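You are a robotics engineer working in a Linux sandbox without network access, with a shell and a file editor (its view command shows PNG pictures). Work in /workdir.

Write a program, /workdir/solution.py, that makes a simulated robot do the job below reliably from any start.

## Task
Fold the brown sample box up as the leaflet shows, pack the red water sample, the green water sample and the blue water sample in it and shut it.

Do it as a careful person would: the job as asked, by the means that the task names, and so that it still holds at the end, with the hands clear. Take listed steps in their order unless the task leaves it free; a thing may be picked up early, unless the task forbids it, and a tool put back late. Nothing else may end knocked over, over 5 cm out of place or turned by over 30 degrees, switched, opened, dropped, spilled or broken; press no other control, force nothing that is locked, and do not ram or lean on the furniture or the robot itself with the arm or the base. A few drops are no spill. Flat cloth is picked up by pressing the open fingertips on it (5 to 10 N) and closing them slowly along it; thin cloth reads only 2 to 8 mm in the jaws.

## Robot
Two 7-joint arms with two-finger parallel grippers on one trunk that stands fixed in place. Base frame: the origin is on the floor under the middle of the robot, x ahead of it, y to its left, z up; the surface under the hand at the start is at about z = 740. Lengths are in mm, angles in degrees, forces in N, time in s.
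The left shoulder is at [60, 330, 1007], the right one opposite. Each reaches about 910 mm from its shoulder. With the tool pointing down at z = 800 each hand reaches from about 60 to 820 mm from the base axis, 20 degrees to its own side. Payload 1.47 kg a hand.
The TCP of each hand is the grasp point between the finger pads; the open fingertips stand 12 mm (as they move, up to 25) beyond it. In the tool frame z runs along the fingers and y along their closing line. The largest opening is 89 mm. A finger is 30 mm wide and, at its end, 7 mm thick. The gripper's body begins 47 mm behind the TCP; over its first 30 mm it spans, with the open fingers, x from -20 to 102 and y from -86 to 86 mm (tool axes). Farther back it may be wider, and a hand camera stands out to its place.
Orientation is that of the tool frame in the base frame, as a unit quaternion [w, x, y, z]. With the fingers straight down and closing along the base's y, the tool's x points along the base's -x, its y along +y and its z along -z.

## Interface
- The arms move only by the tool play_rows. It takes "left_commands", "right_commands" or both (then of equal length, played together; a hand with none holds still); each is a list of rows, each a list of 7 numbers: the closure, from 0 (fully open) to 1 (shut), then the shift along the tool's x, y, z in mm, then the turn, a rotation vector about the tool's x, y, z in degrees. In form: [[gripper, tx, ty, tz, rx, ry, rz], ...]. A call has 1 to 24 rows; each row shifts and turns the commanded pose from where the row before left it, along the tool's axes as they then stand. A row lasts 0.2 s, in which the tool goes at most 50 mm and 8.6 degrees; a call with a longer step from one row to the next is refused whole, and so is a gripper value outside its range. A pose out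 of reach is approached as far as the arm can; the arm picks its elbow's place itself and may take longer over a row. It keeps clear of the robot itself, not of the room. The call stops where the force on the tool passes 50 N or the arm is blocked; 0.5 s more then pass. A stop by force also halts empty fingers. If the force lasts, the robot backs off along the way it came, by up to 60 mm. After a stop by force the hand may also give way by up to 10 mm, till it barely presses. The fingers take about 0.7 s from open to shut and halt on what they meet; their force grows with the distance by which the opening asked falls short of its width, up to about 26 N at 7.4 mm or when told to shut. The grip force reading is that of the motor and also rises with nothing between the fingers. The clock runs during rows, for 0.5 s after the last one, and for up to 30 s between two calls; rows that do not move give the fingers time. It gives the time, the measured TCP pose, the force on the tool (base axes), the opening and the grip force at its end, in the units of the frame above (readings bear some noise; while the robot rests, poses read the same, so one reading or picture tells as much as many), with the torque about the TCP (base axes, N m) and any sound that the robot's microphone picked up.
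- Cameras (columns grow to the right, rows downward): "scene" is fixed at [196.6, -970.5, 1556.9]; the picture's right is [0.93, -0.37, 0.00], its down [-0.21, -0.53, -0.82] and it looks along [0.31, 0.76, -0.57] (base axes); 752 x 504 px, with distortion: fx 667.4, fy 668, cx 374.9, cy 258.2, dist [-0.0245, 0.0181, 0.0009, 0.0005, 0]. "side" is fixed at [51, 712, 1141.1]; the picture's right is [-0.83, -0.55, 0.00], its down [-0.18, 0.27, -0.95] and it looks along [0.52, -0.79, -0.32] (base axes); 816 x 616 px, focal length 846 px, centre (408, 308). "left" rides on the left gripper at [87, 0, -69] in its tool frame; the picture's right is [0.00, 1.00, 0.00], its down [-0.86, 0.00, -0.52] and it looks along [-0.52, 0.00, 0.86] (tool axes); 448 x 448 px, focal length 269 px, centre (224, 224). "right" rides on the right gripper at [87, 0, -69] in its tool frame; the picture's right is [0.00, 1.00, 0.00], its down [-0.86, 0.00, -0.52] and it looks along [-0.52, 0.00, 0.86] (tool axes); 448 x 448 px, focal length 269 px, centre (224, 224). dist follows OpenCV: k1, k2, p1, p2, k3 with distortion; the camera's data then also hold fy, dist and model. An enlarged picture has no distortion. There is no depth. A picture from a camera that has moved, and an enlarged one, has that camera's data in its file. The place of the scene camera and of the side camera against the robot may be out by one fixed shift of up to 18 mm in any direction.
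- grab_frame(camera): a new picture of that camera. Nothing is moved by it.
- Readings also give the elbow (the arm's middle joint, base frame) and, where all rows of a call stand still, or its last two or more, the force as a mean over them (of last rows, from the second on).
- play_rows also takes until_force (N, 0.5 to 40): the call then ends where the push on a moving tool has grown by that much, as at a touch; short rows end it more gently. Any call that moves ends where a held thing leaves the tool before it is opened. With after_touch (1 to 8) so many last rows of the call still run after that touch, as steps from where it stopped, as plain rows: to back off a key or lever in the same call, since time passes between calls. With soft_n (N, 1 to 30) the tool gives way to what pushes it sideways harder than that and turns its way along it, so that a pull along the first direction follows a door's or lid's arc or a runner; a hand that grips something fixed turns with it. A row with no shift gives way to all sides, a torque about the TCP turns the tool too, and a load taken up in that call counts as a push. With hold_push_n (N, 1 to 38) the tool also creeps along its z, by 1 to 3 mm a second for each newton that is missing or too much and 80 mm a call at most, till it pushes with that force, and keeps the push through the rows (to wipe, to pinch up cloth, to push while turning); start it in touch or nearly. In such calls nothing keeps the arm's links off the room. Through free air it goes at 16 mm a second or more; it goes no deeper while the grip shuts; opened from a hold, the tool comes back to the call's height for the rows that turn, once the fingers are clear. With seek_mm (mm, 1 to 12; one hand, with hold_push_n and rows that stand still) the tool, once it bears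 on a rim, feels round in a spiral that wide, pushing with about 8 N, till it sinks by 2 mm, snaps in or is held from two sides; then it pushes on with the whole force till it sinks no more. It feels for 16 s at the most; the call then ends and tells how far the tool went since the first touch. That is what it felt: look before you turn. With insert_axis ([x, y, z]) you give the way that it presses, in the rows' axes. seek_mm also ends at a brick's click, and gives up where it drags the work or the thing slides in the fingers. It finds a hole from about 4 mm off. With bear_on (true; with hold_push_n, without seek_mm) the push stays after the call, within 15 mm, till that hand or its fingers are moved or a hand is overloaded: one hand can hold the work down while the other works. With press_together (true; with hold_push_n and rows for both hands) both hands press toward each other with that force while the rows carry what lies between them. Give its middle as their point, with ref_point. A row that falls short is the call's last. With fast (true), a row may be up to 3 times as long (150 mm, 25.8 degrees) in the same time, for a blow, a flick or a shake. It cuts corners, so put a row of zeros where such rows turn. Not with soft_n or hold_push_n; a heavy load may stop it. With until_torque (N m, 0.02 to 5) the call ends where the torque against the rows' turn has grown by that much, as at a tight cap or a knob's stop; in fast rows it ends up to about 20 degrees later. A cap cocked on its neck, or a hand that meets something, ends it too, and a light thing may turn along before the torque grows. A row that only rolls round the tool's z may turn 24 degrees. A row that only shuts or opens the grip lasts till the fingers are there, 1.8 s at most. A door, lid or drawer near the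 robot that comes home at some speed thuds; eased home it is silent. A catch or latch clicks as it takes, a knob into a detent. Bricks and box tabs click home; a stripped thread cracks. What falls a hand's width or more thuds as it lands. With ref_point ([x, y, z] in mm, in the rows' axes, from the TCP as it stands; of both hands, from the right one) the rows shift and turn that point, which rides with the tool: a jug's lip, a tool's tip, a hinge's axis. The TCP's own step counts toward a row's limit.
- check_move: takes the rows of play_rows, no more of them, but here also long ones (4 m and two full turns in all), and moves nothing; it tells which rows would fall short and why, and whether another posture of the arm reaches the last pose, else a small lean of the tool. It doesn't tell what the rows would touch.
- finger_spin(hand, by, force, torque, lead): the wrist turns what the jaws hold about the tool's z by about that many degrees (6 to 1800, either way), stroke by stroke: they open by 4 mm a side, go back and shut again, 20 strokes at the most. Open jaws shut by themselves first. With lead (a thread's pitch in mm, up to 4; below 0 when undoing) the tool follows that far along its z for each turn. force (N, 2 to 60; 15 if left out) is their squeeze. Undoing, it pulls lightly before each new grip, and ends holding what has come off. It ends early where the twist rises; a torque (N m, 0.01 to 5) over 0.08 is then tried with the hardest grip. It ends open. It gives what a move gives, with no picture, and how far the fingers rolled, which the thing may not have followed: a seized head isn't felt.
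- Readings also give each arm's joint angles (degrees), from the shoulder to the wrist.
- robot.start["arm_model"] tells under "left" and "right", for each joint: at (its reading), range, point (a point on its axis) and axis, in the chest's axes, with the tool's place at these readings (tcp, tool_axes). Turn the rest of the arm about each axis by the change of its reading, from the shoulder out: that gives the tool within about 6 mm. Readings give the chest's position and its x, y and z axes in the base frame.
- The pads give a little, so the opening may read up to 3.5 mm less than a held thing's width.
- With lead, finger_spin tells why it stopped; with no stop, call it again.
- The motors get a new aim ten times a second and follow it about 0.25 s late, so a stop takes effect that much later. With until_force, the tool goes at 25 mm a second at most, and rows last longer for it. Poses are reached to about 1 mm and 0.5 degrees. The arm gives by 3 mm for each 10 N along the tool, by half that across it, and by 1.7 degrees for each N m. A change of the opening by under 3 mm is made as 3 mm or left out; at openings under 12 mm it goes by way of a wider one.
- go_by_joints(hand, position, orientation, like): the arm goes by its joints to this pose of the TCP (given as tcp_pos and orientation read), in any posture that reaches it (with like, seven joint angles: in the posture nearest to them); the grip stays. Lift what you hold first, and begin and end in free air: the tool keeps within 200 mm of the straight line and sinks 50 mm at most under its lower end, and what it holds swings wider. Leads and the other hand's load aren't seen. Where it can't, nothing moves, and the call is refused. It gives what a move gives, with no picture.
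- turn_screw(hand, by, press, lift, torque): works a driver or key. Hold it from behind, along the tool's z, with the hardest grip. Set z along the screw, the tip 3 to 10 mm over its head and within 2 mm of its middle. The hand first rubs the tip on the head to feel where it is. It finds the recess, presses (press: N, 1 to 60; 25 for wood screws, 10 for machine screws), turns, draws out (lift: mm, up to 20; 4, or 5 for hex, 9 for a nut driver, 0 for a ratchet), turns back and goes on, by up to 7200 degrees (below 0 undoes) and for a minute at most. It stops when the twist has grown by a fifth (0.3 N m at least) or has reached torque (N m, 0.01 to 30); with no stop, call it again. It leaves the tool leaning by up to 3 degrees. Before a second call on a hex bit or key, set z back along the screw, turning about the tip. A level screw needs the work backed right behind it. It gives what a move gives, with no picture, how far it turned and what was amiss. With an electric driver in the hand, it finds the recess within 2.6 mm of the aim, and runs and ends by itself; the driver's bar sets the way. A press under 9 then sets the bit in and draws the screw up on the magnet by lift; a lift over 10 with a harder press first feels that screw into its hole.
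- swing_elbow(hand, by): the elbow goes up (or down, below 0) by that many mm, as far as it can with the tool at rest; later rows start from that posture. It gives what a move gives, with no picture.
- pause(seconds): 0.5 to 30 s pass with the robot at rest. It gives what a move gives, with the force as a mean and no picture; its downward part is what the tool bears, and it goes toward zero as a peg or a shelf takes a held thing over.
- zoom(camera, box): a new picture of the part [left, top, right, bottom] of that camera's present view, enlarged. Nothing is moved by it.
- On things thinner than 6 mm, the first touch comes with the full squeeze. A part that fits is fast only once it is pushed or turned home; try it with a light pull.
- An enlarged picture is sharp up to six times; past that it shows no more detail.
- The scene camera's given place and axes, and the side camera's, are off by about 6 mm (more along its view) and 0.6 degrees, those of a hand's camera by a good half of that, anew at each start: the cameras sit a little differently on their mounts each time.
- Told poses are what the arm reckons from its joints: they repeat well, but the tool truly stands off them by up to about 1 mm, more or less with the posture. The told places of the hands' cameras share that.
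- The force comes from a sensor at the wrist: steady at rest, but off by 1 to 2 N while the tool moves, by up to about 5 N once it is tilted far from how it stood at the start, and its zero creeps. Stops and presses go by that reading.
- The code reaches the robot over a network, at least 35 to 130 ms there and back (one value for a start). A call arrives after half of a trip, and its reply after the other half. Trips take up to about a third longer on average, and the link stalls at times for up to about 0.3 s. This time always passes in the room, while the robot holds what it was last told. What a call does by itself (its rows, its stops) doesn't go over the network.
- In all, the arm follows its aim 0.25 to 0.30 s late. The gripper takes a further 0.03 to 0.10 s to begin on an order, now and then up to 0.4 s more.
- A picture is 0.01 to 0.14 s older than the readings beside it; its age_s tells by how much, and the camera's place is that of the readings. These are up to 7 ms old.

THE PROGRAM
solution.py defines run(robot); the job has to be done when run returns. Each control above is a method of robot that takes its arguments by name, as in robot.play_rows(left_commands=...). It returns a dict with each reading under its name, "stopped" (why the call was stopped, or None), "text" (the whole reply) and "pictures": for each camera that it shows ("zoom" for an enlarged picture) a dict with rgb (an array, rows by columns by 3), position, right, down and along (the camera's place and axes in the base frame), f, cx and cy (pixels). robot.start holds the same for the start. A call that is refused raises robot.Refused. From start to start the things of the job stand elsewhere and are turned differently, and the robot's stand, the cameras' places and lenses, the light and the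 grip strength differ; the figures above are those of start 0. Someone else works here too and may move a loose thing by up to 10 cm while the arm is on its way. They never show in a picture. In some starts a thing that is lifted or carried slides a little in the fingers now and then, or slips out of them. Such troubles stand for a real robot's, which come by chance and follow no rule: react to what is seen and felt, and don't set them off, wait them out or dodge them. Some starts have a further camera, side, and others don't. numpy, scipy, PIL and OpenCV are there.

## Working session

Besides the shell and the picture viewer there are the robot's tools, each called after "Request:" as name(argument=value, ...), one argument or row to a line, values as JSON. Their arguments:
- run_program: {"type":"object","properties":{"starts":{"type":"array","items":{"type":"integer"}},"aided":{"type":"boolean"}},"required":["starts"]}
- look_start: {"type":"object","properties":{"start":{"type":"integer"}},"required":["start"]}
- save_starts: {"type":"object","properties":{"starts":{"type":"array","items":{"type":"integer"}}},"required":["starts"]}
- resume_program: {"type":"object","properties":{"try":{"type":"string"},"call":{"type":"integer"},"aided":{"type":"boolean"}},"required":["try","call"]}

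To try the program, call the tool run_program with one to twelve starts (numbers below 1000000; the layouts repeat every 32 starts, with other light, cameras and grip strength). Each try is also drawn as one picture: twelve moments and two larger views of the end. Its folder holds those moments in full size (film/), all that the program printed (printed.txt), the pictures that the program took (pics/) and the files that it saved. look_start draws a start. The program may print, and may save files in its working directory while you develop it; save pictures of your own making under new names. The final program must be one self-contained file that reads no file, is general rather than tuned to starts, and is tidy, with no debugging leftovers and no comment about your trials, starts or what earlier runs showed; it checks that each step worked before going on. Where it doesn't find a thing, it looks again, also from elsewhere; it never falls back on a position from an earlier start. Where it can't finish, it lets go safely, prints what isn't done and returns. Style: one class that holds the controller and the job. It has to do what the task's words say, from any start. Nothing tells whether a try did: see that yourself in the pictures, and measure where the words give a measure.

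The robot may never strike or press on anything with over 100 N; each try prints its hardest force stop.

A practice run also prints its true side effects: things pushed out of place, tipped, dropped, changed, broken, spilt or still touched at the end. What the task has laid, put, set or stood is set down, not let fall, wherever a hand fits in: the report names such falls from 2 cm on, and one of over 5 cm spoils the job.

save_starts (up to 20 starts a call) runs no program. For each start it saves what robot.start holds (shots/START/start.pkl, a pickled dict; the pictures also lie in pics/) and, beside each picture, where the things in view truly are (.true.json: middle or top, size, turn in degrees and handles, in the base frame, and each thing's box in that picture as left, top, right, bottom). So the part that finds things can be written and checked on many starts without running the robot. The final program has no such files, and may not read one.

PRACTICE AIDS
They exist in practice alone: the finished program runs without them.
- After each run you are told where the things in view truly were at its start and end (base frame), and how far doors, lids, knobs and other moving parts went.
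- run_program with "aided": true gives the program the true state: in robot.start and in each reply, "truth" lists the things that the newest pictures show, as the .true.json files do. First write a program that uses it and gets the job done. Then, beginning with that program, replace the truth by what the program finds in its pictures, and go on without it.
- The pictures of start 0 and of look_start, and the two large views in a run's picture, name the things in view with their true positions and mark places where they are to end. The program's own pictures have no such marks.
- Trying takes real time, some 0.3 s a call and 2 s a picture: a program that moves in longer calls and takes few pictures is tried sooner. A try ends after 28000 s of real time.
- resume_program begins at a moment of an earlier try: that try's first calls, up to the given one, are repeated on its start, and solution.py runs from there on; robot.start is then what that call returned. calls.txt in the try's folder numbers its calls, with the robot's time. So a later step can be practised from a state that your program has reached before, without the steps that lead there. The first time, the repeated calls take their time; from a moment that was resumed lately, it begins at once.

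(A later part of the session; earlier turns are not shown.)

```bash
cd /workdir && ls src dev exp && wc -l src/*.py
```

```text
dev:
base.py
devsub.py
dry.py
e1.py
e2.py
e3.py
e4.py
e5.py
feas.py
mont.py
offline.py
old_fold_v1.py
plan.py
scenes.pkl
scenes.py
see.py
vis.py

exp:
catch.py
catch2.py
e1.py
e2.py
e3.py
front.py
slide.py
survey.py

src:
00_head.py
10_arms.py
20_box.py
25_see.py
30_fold.py
40_lid.py
50_samples.py
60_place.py
70_job.py
90_run.py
  201 src/00_head.py
  335 src/10_arms.py
   56 src/20_box.py
  231 src/25_see.py
  234 src/30_fold.py
  105 src/40_lid.py
  103 src/50_samples.py
  100 src/60_place.py
  157 src/70_job.py
    4 src/90_run.py
 1526 total
```

```bash
cd /workdir && cat src/00_head.py src/10_arms.py
```

```text
"""Folds the sample box, packs the three water samples and shuts it.

Box frame: origin on the table under the middle of the box's floor, x across the blank, y towards the lid, z up.
Lengths are in mm, angles in degrees, forces in N.
"""
import itertools
import re
from contextlib import contextmanager
from types import SimpleNamespace

import cv2
import numpy as np
from scipy import ndimage, optimize
from scipy.spatial import distance
from scipy.spatial.transform import Rotation

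HANDS = ("left", "right")
UP = np.array([0.0, 0.0, 1.0])
TABLE = 740.0
FULL_OPEN = 88.9
FINGER_HALF, FINGER_THICK = 15.0, 7.0
HOLD, BITE, SEAT = 28.0, 9.5, 40.0  # forces: holding the blank, catching an edge, seating the tabs
GIVE_ACROSS, GIVE_ALONG = 0.53, 0.3  # mm that a fingertip yields per newton

CARD = 2.6
HALF_X, HALF_Y, WALL = 81.5, 66.5, 43.0
EAR_HINGE = 63.3
LID_HALF, LID_HINGE, FLAP_HINGE = 77.0, 109.6, 232.6
TUCK = 7.0  # how far the flap is pushed beyond its place, for what card and fingers yield
SAMPLE, SAMPLE_LENGTH = 28.0, 75.0
SLOTS = {"red": -45.0, "green": 0.0, "blue": 45.0}
SIDES = {"left": -1, "right": 1}
EARS = [f"{side} {end} ear" for end in ("back", "front") for side in SIDES]

# The steps in their order, named after the panel that they move, and the angles at which they leave the creases.
FOLDS = {
    **{f"{side} side": {f"{side} side": 81.0} for side in SIDES},
    **{ear: {ear: 87.0} for ear in EARS},
    "inner wall": {"inner wall": 68.0, "wall top": 5.0},
    "front wall": {"front wall": 48.0},
    "wall top": dict.fromkeys(["front wall", "wall top", "inner wall", "left side", "right side", *EARS], 90.0),
    **{f"{side} wing": {f"{side} wing": 92.0} for side in SIDES},
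    "flap": {"flap": 56.0},
    "back wall": {"back wall": 49.0, "lid": 23.0},
    "lid": {"back wall": 88.0, "lid": 94.0, "flap": 86.0},
}

# Places from which the hands look at a spot: how far ahead of it, how far to their own side, and their heading.
VIEWPOINTS = ((-30, 190, 90), (0, 230, 200), (40, 160, 20))


def blank_panels():
    """Each panel's parent, a point on its crease, the way from the crease to its edge, and its outline when flat."""
    def mirrored(half):
        return half + [(-x, y) for x, y in reversed(half)]

    panels = {
        "floor": (None, (0, 0), (1, 0), mirrored([(81.5, -66.5), (81.5, 66.5)])),
        "front wall": ("floor", (0, -66.5), (0, -1), mirrored([(83, -109.6), (83, -66.5)])),
        "wall top": ("front wall", (0, -109.6), (0, -1), mirrored([(79, -116.5), (79, -109.6)])),
        "inner wall": ("wall top", (0, -116.5), (0, -1),
                       mirrored([(28, -158.5), (28, -161.3), (62, -161.3), (62, -158.5), (76, -158.5), (79, -116.5)])),
        "back wall": ("floor", (0, 66.5), (0, 1), mirrored([(81.5, 66.5), (81.5, 109.6)])),
        "lid": ("back wall", (0, 109.6), (0, 1), mirrored([(77, 109.6), (77, 232.6)])),
        "flap": ("lid", (0, 232.6), (0, 1), mirrored([(72, 232.6), (61, 267)])),
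    }
    for name, s in (("left", -1), ("right", 1)):
        for part, parent, crease, out, outline in (
                ("side", "floor", (81.5, 0), (1, 0), [(81.5, -63.3), (124.5, -63.3), (124.5, 63.3), (81.5, 63.3)]),
                ("front ear", name + " side", (103, -63.3), (0, -1),
                 [(84.5, -119.6), (113, -119.6), (123, -100), (123, -63.3), (84.5, -63.3)]),
                ("back ear", name + " side", (103, 63.3), (0, 1),
                 [(84.5, 63.3), (123, 63.3), (123, 94), (113, 113), (84.5, 113)]),
                ("wing", "lid", (77, 186), (1, 0),
                 [(77, 114), (87, 118.5), (97, 128.5), (107.5, 144), (112, 160), (112, 213), (77, 226)])):
            panels[f"{name} {part}"] = (parent, (s * crease[0], crease[1]), (s * out[0], out[1]),
                                        [(s * x, y) for x, y in outline[::s]])
    return panels


def rim_points(panels):
    """Points along the outlines of the flat panels: the panel's number, the point and the way the outline runs."""
    rows = []
    for number, (_, _, _, outline) in enumerate(panels.values()):
        corners = np.array(outline, float)
        for a, b in zip(corners, np.roll(corners, -1, axis=0)):
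            length = np.linalg.norm(b - a)
            count = int(length / 6)
            rows += [(number, *(a + (b - a) * (k + 0.5) / count), 0, *(b - a) / length, 0) for k in range(count)]
    rows = np.array(rows)
    return rows[:, 0].astype(int), rows[:, 1:4], rows[:, 4:7]


PANELS = blank_panels()
NAMES = list(PANELS)
RIM_PANEL, RIM_POINT, RIM_WAY = rim_points(PANELS)
CELL = 4.0
MAP = np.stack(np.meshgrid(np.arange(120, 1040, CELL), np.arange(-600, 600, CELL)), -1)


class Trouble(Exception):
    """A step that could not be completed."""


def vec(*values):
    return np.array(values, float)


def unit(v):
    return np.asarray(v, float) / np.linalg.norm(v)


def sin(angle):
    return np.sin(np.radians(angle))


def cos(angle):
    return np.cos(np.radians(angle))


def wrap(angle):
    return (angle + 180.0) % 360.0 - 180.0


def heading(v):
    return float(np.degrees(np.arctan2(v[1], v[0])))


def level(angle):
    return vec(cos(angle), sin(angle), 0.0)


def turn(rotvec):
    return Rotation.from_rotvec(rotvec, degrees=True).as_matrix()


def turn_of(matrix):
    return Rotation.from_matrix(matrix).as_rotvec(degrees=True)


def tool_axes(spin, lean=(0.0, 0.0, 0.0)):
    """Fingers down with the camera towards the heading `spin`, then the wrist leant along the level vector `lean`."""
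    x = level(spin)
    return turn(np.cross(UP, lean)) @ np.column_stack([x, np.cross(-UP, x), -UP])


def spin_and_lean(axes):
    side = np.cross(UP, -axes[:, 2])
    size = np.linalg.norm(side)
    tilt = side / size * np.degrees(np.arctan2(size, -axes[2, 2])) if size > 1e-9 else np.zeros(3)
    return heading(turn(-tilt) @ axes[:, 0]), np.cross(tilt, UP)


def tip_reach(opening):
    """How far the fingertips stand beyond the TCP: the fingers swing on 55 mm links."""
    return np.sqrt(55.0 ** 2 - (opening / 2 - 9.0) ** 2) - 30.0


def grip_pose(point, axes, opening, towards=None):
    """The pose that brings the middle between the tips to `point`, or the pad's end of the finger lying `towards`."""
    offset = axes[:, 2] * tip_reach(opening)
    if towards is not None:
        offset = offset + axes[:, 1] * np.sign(axes[:, 1] @ towards) * opening / 2
    return point - offset, axes, opening


def hand_balls(opening):
    """Balls (x, y, z, radius) in the tool frame that cover the hand."""
    half, tip = opening / 2, tip_reach(opening)
    balls = [(87, 0, -76, 21), (60, 0, -100, 10), (-50, 0, -112, 27), (0, 0, -66, 22), (0, 0, -135, 42),
             (0, 0, -170, 43), (0, 0, -210, 45), (0, 0, -250, 47)]
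    for s in (-1, 1):
        balls += [(x, s * (half + 4), tip - 6, 6) for x in (-9, 0, 9)]
        balls += [(x, s * (half + 7), tip - back, 8) for x in (-7, 7) for back in (16, 29)]
        balls += [(0, s * (half + 12), tip - 44, 14), (0, s * (half + 26), tip - 59, 13),
                  (0, s * (44 + 0.66 * half), -50 - 0.2 * half, 13), (0, s * 31, -68, 24), (0, s * 22, -102, 33)]
    return np.array(balls, float)


def pick(image, pixels):
    """The image's values at fractional (column, row) places; zero outside it."""
    return ndimage.map_coordinates(image, [pixels[..., 1], pixels[..., 0]], order=1)


def slope_of(image):
    return np.stack(np.gradient(image)[::-1], -1)


def gap_between(a, b):
    a, b = a.reshape(-1, 4), b.reshape(-1, 4)
    return float((distance.cdist(a[:, :3], b[:, :3]) - a[:, 3:] - b[:, 3]).min())


def outside(polygon, points):
    """How far level points lie outside a convex polygon."""
    return vec(*(-cv2.pointPolygonTest(polygon, (float(x), float(y)), True) for x, y in points))


class BoxPacker:
    """The controller of both arms, and the job."""

    def __init__(self, robot):
        self.robot, self.reading, self.model = robot, robot.start, robot.start["arm_model"]
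        self.chest = vec(*self.reading["chest position"]), np.array(self.reading["chest axes"], float).T
        self.aim = {hand: self.pose(hand) for hand in HANDS}
        self.bearing, self.carrier, self.girth = set(), None, 68.0
        self.table, self.borders, self.leaflet = TABLE, [], None
        self.mounts = {hand: np.zeros(6) for hand in HANDS}
        self.centre, self.yaw, self.angles = vec(500, 0), 0.0, {}
        self.samples, self.packed = {}, set()
        self.todo = list(FOLDS)

    # ---- Arm control. A pose is (TCP, tool axes, opening). ----

    def pose(self, hand):
        w, x, y, z = self.reading[hand + "_orientation"]
        return (vec(*self.reading[hand + "_tcp_pos"]), Rotation.from_quat([x, y, z, w]).as_matrix(),
                float(np.clip(self.reading[hand + "_grip_width"], 0.0, FULL_OPEN)))

    def force(self, hand):
        return vec(*self.reading[hand + "_ft_force"])

    def joints(self, hand):
        return vec(*self.reading[hand + "_joint angles"])

    def resync(self, hand):
        self.aim[hand] = self.pose(hand)[:2] + (self.aim[hand][2],)

    def play(self, tracks, **options):
        """Plays one pose per row for each hand; returns why it was stopped, or None."""
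        count = max(map(len, tracks.values()))
        for first in range(0, count, 24):
            commands = {}
            for hand, track in tracks.items():
                rows = []
                for pose in (list(track) + [track[-1]] * (count - len(track)))[first:first + 24]:
                    point, axes, _ = self.aim[hand]
                    closure = np.clip(1 - pose[2] / FULL_OPEN, 0, 1)
                    rows.append([float(v) for v in (closure, *(axes.T @ (pose[0] - point)), *turn_of(axes.T @ pose[1]))])
                    self.aim[hand] = pose
                commands[hand + "_commands"] = rows
            self.reading = self.robot.play_rows(**commands, **options)
            if self.reading["stopped"]:
                row = re.search(r"row (\d+)", self.reading["stopped"])
                self.rows_done = first + (int(row.group(1)) if row else len(rows))
                for hand, track in tracks.items():
                    self.aim[hand] = self.pose(hand)[:2] + (track[min(self.rows_done, len(track)) - 1][2],)
                return self.reading["stopped"]
        return None

    def stroke(self, hand, track):
        """Plays a track to its end; card may come and go between the fingers on the way."""
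        while True:
            track = self.between(self.aim[hand], track[:1]) + list(track[1:])
            stop = self.play({hand: track})
            if stop is None:
                return
            if "held thing" not in stop:
                raise Trouble(f"the {hand} hand is blocked")
            track = track[min(self.rows_done, len(track) - 1):]

    @staticmethod
    def between(start, goals, step=45.0, degrees=8.0):
        """Rows along straight lines from `start` through the goals."""
        track = []
        for goal in goals:
            shift, rotation = goal[0] - start[0], turn_of(start[1].T @ goal[1])
            count = int(np.ceil(max(np.linalg.norm(shift) / step, np.linalg.norm(rotation) / degrees, 1)))
            for k in np.arange(1, count + 1) / count:
                track.append((start[0] + k * shift, start[1] @ turn(k * rotation), start[2] + k * (goal[2] - start[2])))
            start = goal
        return track

    def move(self, hand, goals, step=45.0):
        self.stroke(hand, self.between(self.aim[hand], goals, step))

    def shifted(self, hand, shift):
        point, axes, opening = self.aim[hand]
        return point + shift, axes, opening

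    def set_opening(self, hand, opening):
        self.play({hand: [self.aim[hand][:2] + (opening,)]})

    def wait(self, seconds):
        self.reading = self.robot.pause(seconds=seconds)

    def touch(self, hand, shift, force=3.0, step=2.0):
        """Moves by up to `shift` until something is felt; tells whether it was."""
        before, way = self.force(hand), unit(shift)
        if self.play({hand: self.between(self.aim[hand], [self.shifted(hand, shift)], step)}, until_force=force) is None:
            return False
        give = GIVE_ALONG if abs(way[2]) > 0.7 else GIVE_ACROSS
        self.aim[hand] = self.shifted(hand, way * give * max(0.0, (before - self.force(hand)) @ way))
        return True

    def bear_down(self, hand, force):
        """Presses straight down from just above a surface and keeps pressing."""
        down = [float(v) for v in -self.aim[hand][1][2]]
        for _ in range(3):
            self.play({hand: [self.aim[hand]] * 5}, hold_push_n=force, bear_on=True, insert_axis=down)
            self.resync(hand)
            self.aim[hand] = self.shifted(hand, -UP * GIVE_ALONG * self.force(hand)[2])
            self.bearing.add(hand)
            if self.force(hand)[2] > 0.7 * force:
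                return
        raise Trouble("the holding hand finds nothing to press on")

    def heard(self, sound):
        return sum(line.count(sound) for line in self.reading["text"].splitlines() if line.startswith("heard"))

    def settle(self, hands):
        """In free air the readings show the true commanded pose; tells whether that is where it was meant to be."""
        there = True
        for hand in hands:
            (point, axes, _), (aim, aim_axes, _) = self.pose(hand), self.aim[hand]
            if np.linalg.norm(point - aim) > 1.5 or np.linalg.norm(turn_of(axes.T @ aim_axes)) > 0.8:
                self.resync(hand)
                there = False
        return there

    # ---- Kinematics, for choosing how to hold the hands. ----

    def forward(self, hand, joints):
        """TCP, tool axes, joint points and joint axes for a batch of joint angles."""
        model = self.model[hand]
        count = len(joints)
        rotation, shift = np.tile(self.chest[1], (count, 1, 1)), np.tile(self.chest[0], (count, 1))
        points, axes = [], []
        for k in range(7):
            point, axis = vec(*model["point"][k]), unit(model["axis"][k])
            points.append(rotation @ point + shift)
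            axes.append(rotation @ axis)
            rotation = rotation @ turn(np.outer(joints[:, k] - model["at"][k], axis))
            shift = points[-1] - rotation @ point
        return (rotation @ vec(*model["tcp"]) + shift, rotation @ np.array(model["tool_axes"]).T,
                np.stack(points, 1), np.stack(axes, 1))

    def inverse(self, hand, poses):
        """Elbow-up joint angles for each pose, the joint points, and a margin that is negative out of reach."""
        goal, goal_axes = np.array([p[0] for p in poses]), np.array([p[1] for p in poses])
        model = self.model[hand]
        shoulder = self.chest[0] + self.chest[1] @ model["point"][0]
        sense = np.sign(model["axis"][0][2])
        wrist = goal - 247.0 * goal_axes[:, :, 2] - shoulder
        bearing = np.degrees(np.arctan2(wrist[:, 1], wrist[:, 0]))
        joints = np.tile(vec(0, 10, 0, 110, 0, 60, 0), (len(poses), 1))
        joints[:, 0] = sense * bearing
        seed_axes = self.forward(hand, joints)[1]
        roll = np.einsum("nij,ni->nj", seed_axes, goal_axes[:, :, 0])
        joints[:, 6] = sense * np.degrees(np.arctan2(roll[:, 1], roll[:, 0]))
        free = [0, 1, 3, 4, 5, 6]
        for _ in range(18):
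            tcp, axes, points, joint_axes = self.forward(hand, joints)
            error = np.hstack([goal - tcp, 200 * np.radians(turn_of(goal_axes @ axes.transpose(0, 2, 1)))])
            jacobian = np.concatenate([np.cross(joint_axes, tcp[:, None] - points), 200 * joint_axes], 2)[:, free]
            normal = jacobian @ jacobian.transpose(0, 2, 1) + 100.0 * np.eye(6)
            change = np.degrees(np.linalg.solve(normal, jacobian @ error[:, :, None])[:, :, 0])
            joints[:, free] += change / np.maximum(1, np.abs(change).max(1, keepdims=True) / 25)
        joints[:, 6] = wrap(joints[:, 6])
        limits = np.array(model["range"])
        margin = np.minimum(joints - limits[:, 0], limits[:, 1] - joints).min(1)
        margin = np.minimum(margin, 636.0 - np.linalg.norm(points[:, 5] - points[:, 1], axis=1))
        miss = np.linalg.norm(error, axis=1)
        return joints, points, np.where(miss > 3, -10 - miss, margin)

    def arm_balls(self, pose, points=None):
        """Balls in the base frame that cover the hand and, given the joint points, the forearm with room to spare."""
        balls = hand_balls(pose[2])
        balls[:, :3] = balls[:, :3] @ pose[1].T + pose[0]
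        if points is None:
            return balls
        along = points[3] - points[5]
        bend = points[3] + 77.0 * unit(np.cross(along, np.cross(points[3] - points[1], along)))
        forearm = [*np.linspace(points[5], bend, 6), points[3]]
        return np.vstack([balls, np.column_stack([forearm, np.full(len(forearm), self.girth)])])

    def arm_at(self, hand, pose):
        return self.arm_balls(pose, self.inverse(hand, [pose])[1][0])

    def rate(self, hand, options, obstacles=None):
        """For each option (a list of poses, entered from above): its margin to the arm's limits and to obstacles,
        and the arm's balls over the first pose and at each pose."""
        height = self.headroom()
        options = [[self.raised(option[0], height), *option] for option in options]
        joints, points, margins = self.inverse(hand, [pose for option in options for pose in option])
        rated, first = [], 0
        for option in options:
            part = slice(first, first + len(option))
            margin = margins[part].min() if np.ptp(joints[part, 6]) < 200 else -10.0
            first, balls = part.stop, None
            if margin > 0:
                balls = np.array([self.arm_balls(pose, p) for pose, p in zip(option, points[part])])
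                margin = min(margin, self.room_gap(balls.reshape(-1, 4)))
            if obstacles is not None and margin > 0:
                margin = min(margin, 4 * gap_between(balls, obstacles))
            rated.append((margin, balls))
        return rated

    def efforts(self, hand, options):
        """A small cost for turning the wrist from where it is to the start of each option."""
        return 0.02 * np.abs(self.inverse(hand, [option[0] for option in options])[0][:, 6] - self.joints(hand)[6])

    def choose_one(self, options, obstacles=(), costs=0.0):
        """The best option for either hand while the other one rests, or None."""
        best = None
        for hand, other in (HANDS, HANDS[::-1]):
            rated = self.rate(hand, options, np.vstack([*obstacles, self.arm_at(other, self.rest_pose(other))]))
            for index, ((margin, _), cost) in enumerate(zip(rated, self.efforts(hand, options) + costs)):
                score = min(margin, 20.0) - cost
                if margin > 0 and (best is None or score > best.score):
                    best = SimpleNamespace(score=score, hand=hand, index=index)
        return best

    def beside(self, hand, options, other, pose):
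        """The margin of each option of a hand while the other one stands at `pose`."""
        obstacle = self.arm_at(other, pose)
        return [min(margin, gap_between(balls, obstacle), 25.0) if margin > 0 else margin
                for margin, balls in self.rate(hand, options)]

    def choose_pair(self, step):
        """The best way to share a step between a working hand and a holding hand, or None."""
        best, obstacles = None, self.box_balls()
        for worker, holder in (HANDS, HANDS[::-1]):
            works = self.rate(worker, step.options)
            if max(margin for margin, _ in works) <= 0:
                continue
            holds = list(zip(self.rate(holder, step.holds, obstacles), self.efforts(holder, step.holds)))
            for index, ((work_margin, work_balls), effort) in enumerate(zip(works, self.efforts(worker, step.options))):
                if work_margin > 0 and step.helps:
                    work_margin = min(work_margin, max(self.beside(holder, step.helps[index], worker, step.options[index][-1])))
                for hold, ((hold_margin, hold_balls), hold_effort) in enumerate(holds):
                    margin, cost = min(work_margin, hold_margin, 30.0), effort + hold_effort
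                    if margin > 0 and (best is None or margin - cost > best.score):
                        margin = min(margin, gap_between(work_balls[0], hold_balls[0]),
                                     gap_between(work_balls[:step.held and step.held + 1], hold_balls[1]))
                        if margin > 0 and (best is None or margin - cost > best.score):
                            best = SimpleNamespace(score=margin - cost, margin=margin, worker=worker, index=index,
                                                   holder=holder, hold=hold, balls=np.vstack([work_balls, hold_balls]))
        return best

    def room_gap(self, balls):
        """How clear the balls are of the leaflet and the table; low fingertips must have the table under them."""
        bottoms = balls[:, 2] - balls[:, 3] - self.table
        return min((self.off_leaflet(balls[:, :3]) - balls[:, 3]).min(), 2 * bottoms[balls[:, 3] > 8].min(),
                   2 * self.on_table(balls[bottoms < 9]).min(initial=999.0))

    # ---- Travel through free air. ----

    def raised(self, pose, height):
        """The pose lifted until no part of the hand is lower than `height` over the table."""
        balls = self.arm_balls(pose)
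        lift = self.table + height - (balls[:, 2] - balls[:, 3]).min()
        return pose[0] + UP * max(lift, 0.0), pose[1], pose[2]

    def flight(self, hand, stops, step, degrees):
        """Rows through the stops, the wrist turning the way round that its last joint allows."""
        rolls = self.inverse(hand, stops)[0][:, 6]
        rolls[0] += 360 * np.round((self.joints(hand)[6] - rolls[0]) / 360)
        sense = -np.sign(self.model[hand]["axis"][0][2])
        track = []
        for a, b, roll in zip(stops, stops[1:], np.diff(rolls)):
            (spin, lean), (end_spin, end_lean) = spin_and_lean(a[1]), spin_and_lean(b[1])
            change = sense * roll + wrap(end_spin - spin - sense * roll)
            rotation = abs(change) + np.linalg.norm(end_lean - lean)
            count = int(np.ceil(max(np.linalg.norm(b[0] - a[0]) / step, rotation / degrees, 1)))
            for k in np.arange(1, count + 1) / count:
                track.append((a[0] + k * (b[0] - a[0]), tool_axes(spin + k * change, lean + k * (end_lean - lean)), b[2]))
        return track

    def rest_pose(self, hand, like=None):
        side = 1 if hand == "left" else -1
        like = like or self.aim[hand]
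        point = vec(300, side * 400, self.table + 280)
        bearing = heading(point - vec(60, side * 330, 0))
        spin = bearing + np.clip(wrap(spin_and_lean(like[1])[0] - bearing), -140, 140)
        return point, tool_axes(spin), like[2]

    def lift_off(self, hands, height=None):
        """Lifts the hands straight up."""
        tracks, height = {}, height or self.headroom()
        for hand in hands:
            goal = self.raised(self.aim[hand], height)
            if goal[0][2] > self.aim[hand][0][2] + 1:
                ease = [self.shifted(hand, 12 * UP)] if hand in self.bearing else []
                tracks[hand] = self.between(self.aim[hand], ease + [goal])
        if tracks:
            self.play(tracks)
            self.bearing -= set(tracks)
            self.settle(tracks)

    def travel(self, goals, height=None, gentle=False):
        """Brings the hands over their goals, at least `height` above the table all the way."""
        height = height or self.headroom()
        self.lift_off(goals, height)
        goals = {hand: self.raised(goal, height) for hand, goal in goals.items()}
        step, degrees = (35.0, 8.0) if gentle else (60.0, 17.0)
        for _ in range(3):
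            ways, best = [], None
            for hand in HANDS:
                start, tracks = self.aim[hand], [[self.aim[hand]]]
                if hand in goals:
                    detour = vec(370, -250 * SIDES[hand], self.table + 230), *self.rest_pose(hand, goals[hand])[1:]
                    routes = [[], [detour], [(detour[0], *start[1:]), detour]]
                    tracks = [self.flight(hand, [start, *route, goals[hand]], step, degrees) for route in routes]
                    tracks = [[start] + [self.raised(pose, height) for pose in track] for track in tracks]
                ways.append([])
                for track in tracks:
                    balls = [self.arm_balls(pose, points) for pose, points in zip(track, self.inverse(hand, track)[1])]
                    ways[-1] += [(track[:1] * delay + track[1:], balls[:1] * (delay + 1) + balls[1:]) for delay in (0, 4, 10)]
            for pair in sorted(itertools.product(*ways), key=lambda pair: max(len(track) for track, _ in pair)):
                gap = self.flight_gap([balls for _, balls in pair])
                if best is None or gap > best[0] + 1:
                    best = gap, {hand: track for hand, (track, _) in zip(HANDS, pair) if hand in goals}
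                if gap > 10:
                    break
            self.play(best[1], **({} if gentle else {"fast": True}))
            if self.settle(goals):
                return
            self.raise_elbows()
        self.girth += 8.0
        raise Trouble("a hand does not get to its place")

    def raise_elbows(self):
        """The arms let their elbows drift sideways, whereas the plans count on raised ones."""
        for hand in HANDS:
            drift = self.inverse(hand, [self.pose(hand)])[1][0, 3] - self.reading[hand + "_elbow"]
            if np.linalg.norm(drift) > 70 and drift[2] > 5:
                self.reading = self.robot.swing_elbow(hand=hand, by=float(drift[2]))

    def flight_gap(self, ways):
        """The least gap between the arms, and between them and the leaflet, as they fly these ways together."""
        gap = np.inf
        for k in range(max(map(len, ways))):
            a, b = (way[min(k, len(way) - 1)] for way in ways)
            gap = min(gap, gap_between(a, b), self.room_gap(a), self.room_gap(b))
        return gap
```

```bash
cd /workdir && cat src/20_box.py src/25_see.py
```

```text
    # ---- The box as it stands. ----

    def at(self, x, y, z=0.0):
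        """A point of the box frame in the base frame."""
        return vec(*self.centre, self.table) + self.way(x, y, z)

    def way(self, x, y, z=0.0):
        return x * level(self.yaw) + y * level(self.yaw + 90) + z * UP

    def frames(self, angles=None):
        """For each panel, the rotation and shift that take it from the flat blank to its place in the base frame."""
        angles = {**self.angles, **(angles or {})}
        bends = turn([vec(out[1], -out[0], 0) * angles.get(name, 0.0) for name, (_, _, out, _) in PANELS.items()])
        frames = {None: (turn(self.yaw * UP), self.at(0, 0, CARD / 2))}
        for (name, (parent, crease, _, _)), bend in zip(PANELS.items(), bends):
            (rotation, shift), pivot = frames[parent], vec(*crease, 0)
            frames[name] = rotation @ bend, shift + rotation @ (pivot - bend @ pivot)
        return np.array([frames[name][0] for name in PANELS]), np.array([frames[name][1] for name in PANELS])

    def placed(self, panels, points, angles=None):
        """Where points of the numbered panels of the flat blank are now."""
        rotations, shifts = self.frames(angles)
        return np.einsum("nij,...nj->...ni", rotations[panels], points) + shifts[panels]

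    def folded(self, name, x, y, angles=None):
        return self.placed([NAMES.index(name)], vec(x, y, 0)[None], angles)[0]

    def box_balls(self):
        """Small balls along the edges of the panels that stand off the table."""
        points = self.placed(RIM_PANEL, RIM_POINT)
        points = np.vstack([points[points[:, 2] > self.table + 10], vec(0, 0, 0)])
        return np.column_stack([points, np.full(len(points), 2.0)])

    def has_side_up(self):
        return any(self.angles.get(f"{side} side", 0.0) > 60 for side in SIDES)

    def headroom(self):
        """A height over the table at which a hand passes over everything on it."""
        return max(70.0, self.placed(RIM_PANEL, RIM_POINT)[:, 2].max() - self.table + 22)

    def outline(self):
        """The corners of the box as seen from above, a convex polygon."""
        return cv2.convexHull(self.placed(RIM_PANEL, RIM_POINT)[:, :2].astype(np.float32))[:, 0]

    @contextmanager
    def supposing(self, place=None, angles=None):
        """For planning: as if the box stood at `place` (x, y, yaw), folded to `angles`."""
        true = self.centre, self.yaw, self.angles
        if place is not None:
            self.centre, self.yaw = vec(*place[:2]), place[2]
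        self.angles = {**self.angles, **(angles or {})}
        try:
            yield
        finally:
            self.centre, self.yaw, self.angles = true

    # ---- Seeing, with the cameras on the hands. ----

    def view(self, hand, picture=None):
        """A picture, prepared for measuring; `clear` marks where the robot itself is not in the way."""
        picture = picture or self.robot.grab_frame(camera=hand)["pictures"][hand]
        logs = np.log(cv2.GaussianBlur(picture["rgb"].astype(np.float32), (0, 0), 0.7) + 10)
        view = SimpleNamespace(hand=hand, logs=logs, light=logs.mean(2), warmth=logs[..., 0] - logs[..., 2],
                               position=vec(*picture["position"]), f=picture["f"], middle=vec(picture["cx"], picture["cy"]) - 0.5,
                               axes=np.column_stack([picture[axis] for axis in ("right", "down", "along")]))
        view.clear = np.zeros_like(view.light)
        view.clear[3:-35, 3:-3] = 1
        for side in HANDS:
            balls = self.arm_balls(self.pose(side), None if side == hand else self.forward(side, self.joints(side)[None])[2][0])
            for pixel, depth, radius in zip(self.project(view, balls[:, :3]), (balls[:, :3] - view.position) @ view.axes[:, 2], balls[:, 3]):
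                if depth > 1.6 * radius + 20:
                    cv2.circle(view.clear, tuple(int(v) for v in pixel), int(view.f * (radius + 6) / (depth - 0.3 * radius)), 0, -1)
        return view

    def project(self, view, points):
        mount = self.mounts[view.hand]
        local = ((points - view.position) @ view.axes - mount[:3]) @ turn(mount[3:])
        return view.middle + view.f * local[..., :2] / np.maximum(local[..., 2:], 1.0)

    def from_above(self, view, image, height=0.0):
        """The image laid out on the level plane `height` over the table, cell by cell of the map."""
        return pick(image, self.project(view, np.dstack([MAP, np.full(MAP.shape[:2], self.table + height)])))

    def shape_in(self, view, angles=None):
        """The part of the picture that the box covers."""
        rotations, shifts = self.frames(angles)
        mask = np.zeros(view.light.shape, np.uint8)
        for rotation, shift, (_, _, _, outline) in zip(rotations, shifts, PANELS.values()):
            for z in (-1.0, 1.0):
                corners = self.project(view, np.array([(x, y, z) for x, y in outline]) @ rotation.T + shift)
                cv2.fillPoly(mask, [np.clip(corners * 16, -1e6, 1e6).astype(np.int32)], 1, shift=4)
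        return mask.astype(np.float32)

    def contour(self, view):
        """The box's outline against its surroundings: panel numbers, flat points, pixels and outward directions."""
        faces = RIM_POINT + np.multiply.outer((-CARD / 2, CARD / 2), UP)[:, None]
        low, high, ahead = self.project(view, self.placed(RIM_PANEL, np.array([*faces, faces[0] + RIM_WAY])))
        across = (ahead - low)[:, ::-1] * (1, -1)
        across /= np.linalg.norm(across, axis=1, keepdims=True) + 1e-9
        mask, found = self.shape_in(view), []
        for outward in (across, -across):
            upper = (np.sum((high - low) * outward, 1) > 0)[:, None]
            pixels = np.where(upper, high, low)
            good = (pick(mask, pixels + 2 * outward) + pick(mask, pixels + 5 * outward) < 0.2) & (pick(mask, pixels - 2 * outward) > 0.5)
            good &= pick(view.clear, pixels + 4 * outward) * pick(view.clear, pixels - 4 * outward) > 0.9
            found.append((RIM_PANEL[good], np.where(upper, faces[1], faces[0])[good], pixels[good], outward[good]))
        return [np.concatenate(parts) for parts in zip(*found)]

    @staticmethod
    def edge_near(view, pixels, outward, reach):
        """How far out from each pixel the card ends, and how plainly."""
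        offsets = np.arange(-reach - 1.5, reach + 1.6, 0.5)
        lines = pixels[:, None] + offsets[None, :, None] * outward[:, None]
        aside = outward[:, None, ::-1] * (1, -1)
        warmth, light = (sum(pick(image, lines + k * aside) for k in (-1, 0, 1)) / 3 for image in (view.warmth, view.light))
        steps = warmth[:, :-4] - warmth[:, 4:] + 0.3 * np.abs(light[:, :-4] - light[:, 4:])
        best, rows = 1 + np.argmax(steps[:, 1:-1], 1), np.arange(len(pixels))
        before, peak, after = (steps[rows, best + k] for k in (-1, 0, 1))
        fine = np.clip(0.5 * (after - before) / np.maximum(2 * peak - before - after, 1e-6), -1, 1)
        return offsets[best + 2] + 0.5 * fine, peak

    def fit_box(self, views, loose=(), calibrate=False):
        """Moves the model of the box onto its outline in the views; returns the share of the outline that is confirmed.

        The `loose` creases may bend too. To `calibrate` is to fit the cameras' mounts and the table's height as well."""
        def adopt(values):
            self.centre, self.yaw = values[:2], values[2]
            self.angles.update(zip(loose, values[3:]))
            if calibrate:
                self.table, self.mounts = values[-13], dict(zip(HANDS, values[-12:].reshape(2, 6)))

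        def misfit(values):
            adopt(values)
            errors = [weights * np.sum((self.project(view, self.placed(panels, points)) - targets) * outward, 1)
                      for view, panels, points, targets, outward, weights in matches]
            return np.concatenate(errors + [(values - first) / spread])

        first = vec(*self.centre, self.yaw, *(self.angles.get(name, 0.0) for name in loose))
        spread = vec(10, 10, 3, *[4] * len(loose))
        if calibrate:
            first = np.concatenate([first, [self.table], *self.mounts.values()])
            spread = np.concatenate([spread, [0.5], *[(2, 2, 2, 0.25, 0.25, 0.25)] * 2])
        values = first
        for reach in (9, 5, 3):
            matches = []
            for view in views:
                panels, points, pixels, outward = self.contour(view)
                offsets, strength = self.edge_near(view, pixels, outward, reach)
                matches.append((view, panels, points, pixels + offsets[:, None] * outward, outward, np.clip(strength / 0.2, 0, 1)))
            values = optimize.least_squares(misfit, values, loss="soft_l1" if reach > 5 else "cauchy", f_scale=0.7,
                                            x_scale=spread, max_nfev=8).x
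            adopt(values)
        return self.agreement(views)

    def agreement(self, views):
        """The share of the expected outline that the views show, in the direction in which it is least."""
        hits, total = np.zeros(2), np.full(2, 6.0)
        for view in views:
            panels, points, pixels, outward = self.contour(view)
            offsets, strength = self.edge_near(view, pixels, outward, 5)
            spots = self.placed(panels, points)
            for k, way in enumerate((self.way(1, 0), self.way(0, 1))):
                shift = self.project(view, spots + way) - pixels
                share = np.sum(shift * outward, 1) ** 2 / (np.sum(shift ** 2, 1) + 1e-9)
                hits[k] += share @ ((np.abs(offsets) < 2) & (strength > 0.05))
                total[k] += share.sum()
        return float((hits / total).min())

    def search_box(self, views, turns):
        """Tries the box's outline at every place of the map, turned by each of `turns`, and adopts the best."""
        slopes = []
        for view in views:
            slope = slope_of(cv2.GaussianBlur(self.from_above(view, view.warmth), (0, 0), 0.8))
            slope *= (cv2.erode(self.from_above(view, view.clear), np.ones((5, 5))) > 0.9)[..., None]
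            slopes.append(cv2.GaussianBlur(slope / (np.linalg.norm(slope, axis=2, keepdims=True) + 0.02), (0, 0), 1.0))
        best, half = (-np.inf,), 85
        for self.yaw in self.yaw + np.asarray(turns):
            score = 0
            for view, slope in zip(views, slopes):
                rays = self.placed(RIM_PANEL, RIM_POINT) - view.position
                spots = view.position[:2] + rays[:, :2] * (self.table - view.position[2]) / rays[:, 2:] - self.centre
                shape = np.zeros((2 * half + 1,) * 2, np.float32)
                for number in range(len(PANELS)):
                    cv2.fillPoly(shape, [((spots[RIM_PANEL == number] / CELL + half) * 16).astype(np.int32)], 1, shift=4)
                rim = slope_of(cv2.morphologyEx(shape, cv2.MORPH_CLOSE, np.ones((3, 3))))
                score = score + sum(cv2.filter2D(slope[..., k], -1, rim[..., k], borderType=cv2.BORDER_CONSTANT) for k in (0, 1))
            cell = np.unravel_index(np.argmax(score), score.shape)
            best = max(best, (score[cell], *MAP[cell], wrap(self.yaw)))
        self.centre, self.yaw = vec(*best[1:3]), best[3]

    def sight_sample(self, view, colour, floor=0.0):
        """(Doubt, centre, heading) of a sample that lies `floor` over the table, if the view shows the whole of it."""
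        red, green, blue = view.logs.transpose(2, 0, 1)
        tint = {"red": np.minimum(red - green - 0.6, red - green - 1.5 * (green - blue) - 0.2),
                "green": np.minimum(green - red - 0.2, green - blue - 0.1), "blue": np.minimum(blue - red - 0.4, blue - green - 0.2)}[colour]
        mask = cv2.morphologyEx((tint > 0).astype(np.uint8), cv2.MORPH_OPEN, np.ones((2, 2)))
        size = 3 + int(12 * view.f / (view.position[2] - self.table))
        labels, count = ndimage.label(cv2.dilate(mask, np.ones((size, size))))
        mount, sightings = self.mounts[view.hand], []
        for label in range(1, count + 1):
            pixels = np.argwhere((labels == label) & (mask > 0))[:, ::-1]
            if len(pixels) < 40 or np.mean(pick(view.clear, pixels + 0.0)) < 0.99:
                continue
            hull = cv2.convexHull(pixels.astype(np.float32))[:, 0]
            rays = np.column_stack([(hull - view.middle) / view.f, np.ones(len(hull))]) @ turn(mount[3:]).T @ view.axes.T
            eye = view.position + view.axes @ mount[:3]
            if rays[:, 2].max() > -0.3:
                continue
            low, high = ((eye + rays * (self.table + floor + z - eye[2]) / rays[:, 2:])[:, :2].astype(np.float32) for z in (5, SAMPLE - 3))
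            area, footprint = cv2.intersectConvexConvex(low, high)
            if area > 500:
                corners = cv2.boxPoints(cv2.minAreaRect(footprint))
                across, along = sorted((corners[1] - corners[0], corners[2] - corners[1]), key=np.linalg.norm)
                doubt = abs(np.linalg.norm(along) - SAMPLE_LENGTH + 3) + abs(np.linalg.norm(across) - SAMPLE)
                if doubt < 22:
                    sightings.append((doubt, tuple(corners.mean(0).astype(float)), heading(along)))
        return min(sightings, default=None)

    def edge_cells(self, view):
        """The cells of the map where the view shows an edge beside box and samples, its slope, and whether it is brown on white."""
        clear = cv2.erode(self.from_above(view, view.clear * (1 - self.shape_in(view))), np.ones((5, 5))) > 0.9
        for centre, _ in self.samples.values():
            clear &= np.linalg.norm(MAP - centre, axis=2) > 55
        light, warmth = (slope_of(self.from_above(view, cv2.GaussianBlur(image, (0, 0), 0.8))) for image in (view.light, view.warmth))
        slope = light + warmth * np.sign(np.sum(light * warmth, 2, keepdims=True))
        edge = clear & (np.linalg.norm(slope, axis=2) > 0.04)
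        drawn = (np.linalg.norm(warmth, axis=2) > 0.05) & (np.sum(light * warmth, 2) < -0.004)
        return MAP[edge], slope[edge], drawn[edge]

    def on_table(self, points):
        """How far the points lie within the table's edges."""
        points = np.asarray(points)[..., :2]
        return np.min([limit - points @ normal for normal, limit in self.borders] + [np.full(points.shape[:-1], 999.0)], 0)

    def off_leaflet(self, points):
        """How far the points lie before the leaflet, which leans back from its foot."""
        if self.leaflet is None:
            return np.full(len(points), 999.0)
        normal, foot = self.leaflet
        heights = points[:, 2] - self.table
        return np.maximum((foot - points[:, :2] @ normal) * cos(25) + heights * sin(25), heights - 280)

    @staticmethod
    def line_votes(spots, slopes, angles):
        """How much edge lies along each straight line, by the heading of its normal and its distance in cells."""
        votes = []
        for angle in angles:
            weights = np.abs(slopes @ level(angle)[:2]) - 3 * np.abs(slopes @ level(angle + 90)[:2])
            cells = np.clip(spots @ level(angle)[:2] / CELL + 0.5, 0, 160).astype(int)
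            votes.append(np.bincount(cells, np.clip(weights / 0.06, 0, 1) * (cells > 15), 161)[:160])
        votes = ndimage.uniform_filter1d(np.array(votes), 3) * CELL
        return votes - ndimage.uniform_filter1d(votes, 15)

    def find_table(self, edges):
        """Finds the table's edges beside the box and before it: long straight lines on which the views agree."""
        self.borders, angles = [], np.arange(70, 291)
        while len(self.borders) < 5:
            votes = np.array([self.line_votes(spots[inside] - self.centre, slopes[inside], angles)
                              for spots, slopes, _ in edges for inside in [self.on_table(spots) > 14]])
            support = votes.sum(0) - votes.max(0)
            index, far = np.unravel_index(np.argmax(support), support.shape)
            if support.max() < 260:
                return
            normal = level(angles[index])[:2]
            self.borders.append((normal, far * CELL + normal @ self.centre))

    def find_leaflet(self, edges):
        """Finds the largest patch of drawings on the table, and the line along its foot."""
        def cells(spots):
            return tuple(np.round((spots - MAP[0, 0]) / CELL).astype(int).T[::-1])

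        marks = np.concatenate([spots[drawn & (self.on_table(spots) > 20)] for spots, _, drawn in edges])
        density = np.zeros(MAP.shape[:2])
        np.add.at(density, cells(marks), 1)
        labels, _ = ndimage.label(ndimage.gaussian_filter(density, 5) > 0.06)
        sizes = np.bincount(labels[cells(marks)], minlength=2)[1:]
        self.leaflet = None
        if sizes.max() > 100:
            patch = labels == 1 + np.argmax(sizes)
            marks = marks[patch[cells(marks)]]
            angles = heading(marks.mean(0) - self.centre) + np.arange(-50, 51)
            patch = ndimage.binary_dilation(patch, iterations=5)
            sharpness = sum(np.sum(self.line_votes(spots[near] - self.centre, slopes[near], angles) ** 2, 1)
                            for spots, slopes, _ in edges for near in [patch[cells(spots)] & (self.on_table(spots) > 20)])
            normal = level(angles[np.argmax(sharpness)])[:2]
            self.leaflet = normal, np.percentile(marks @ normal, 2) - 15
```

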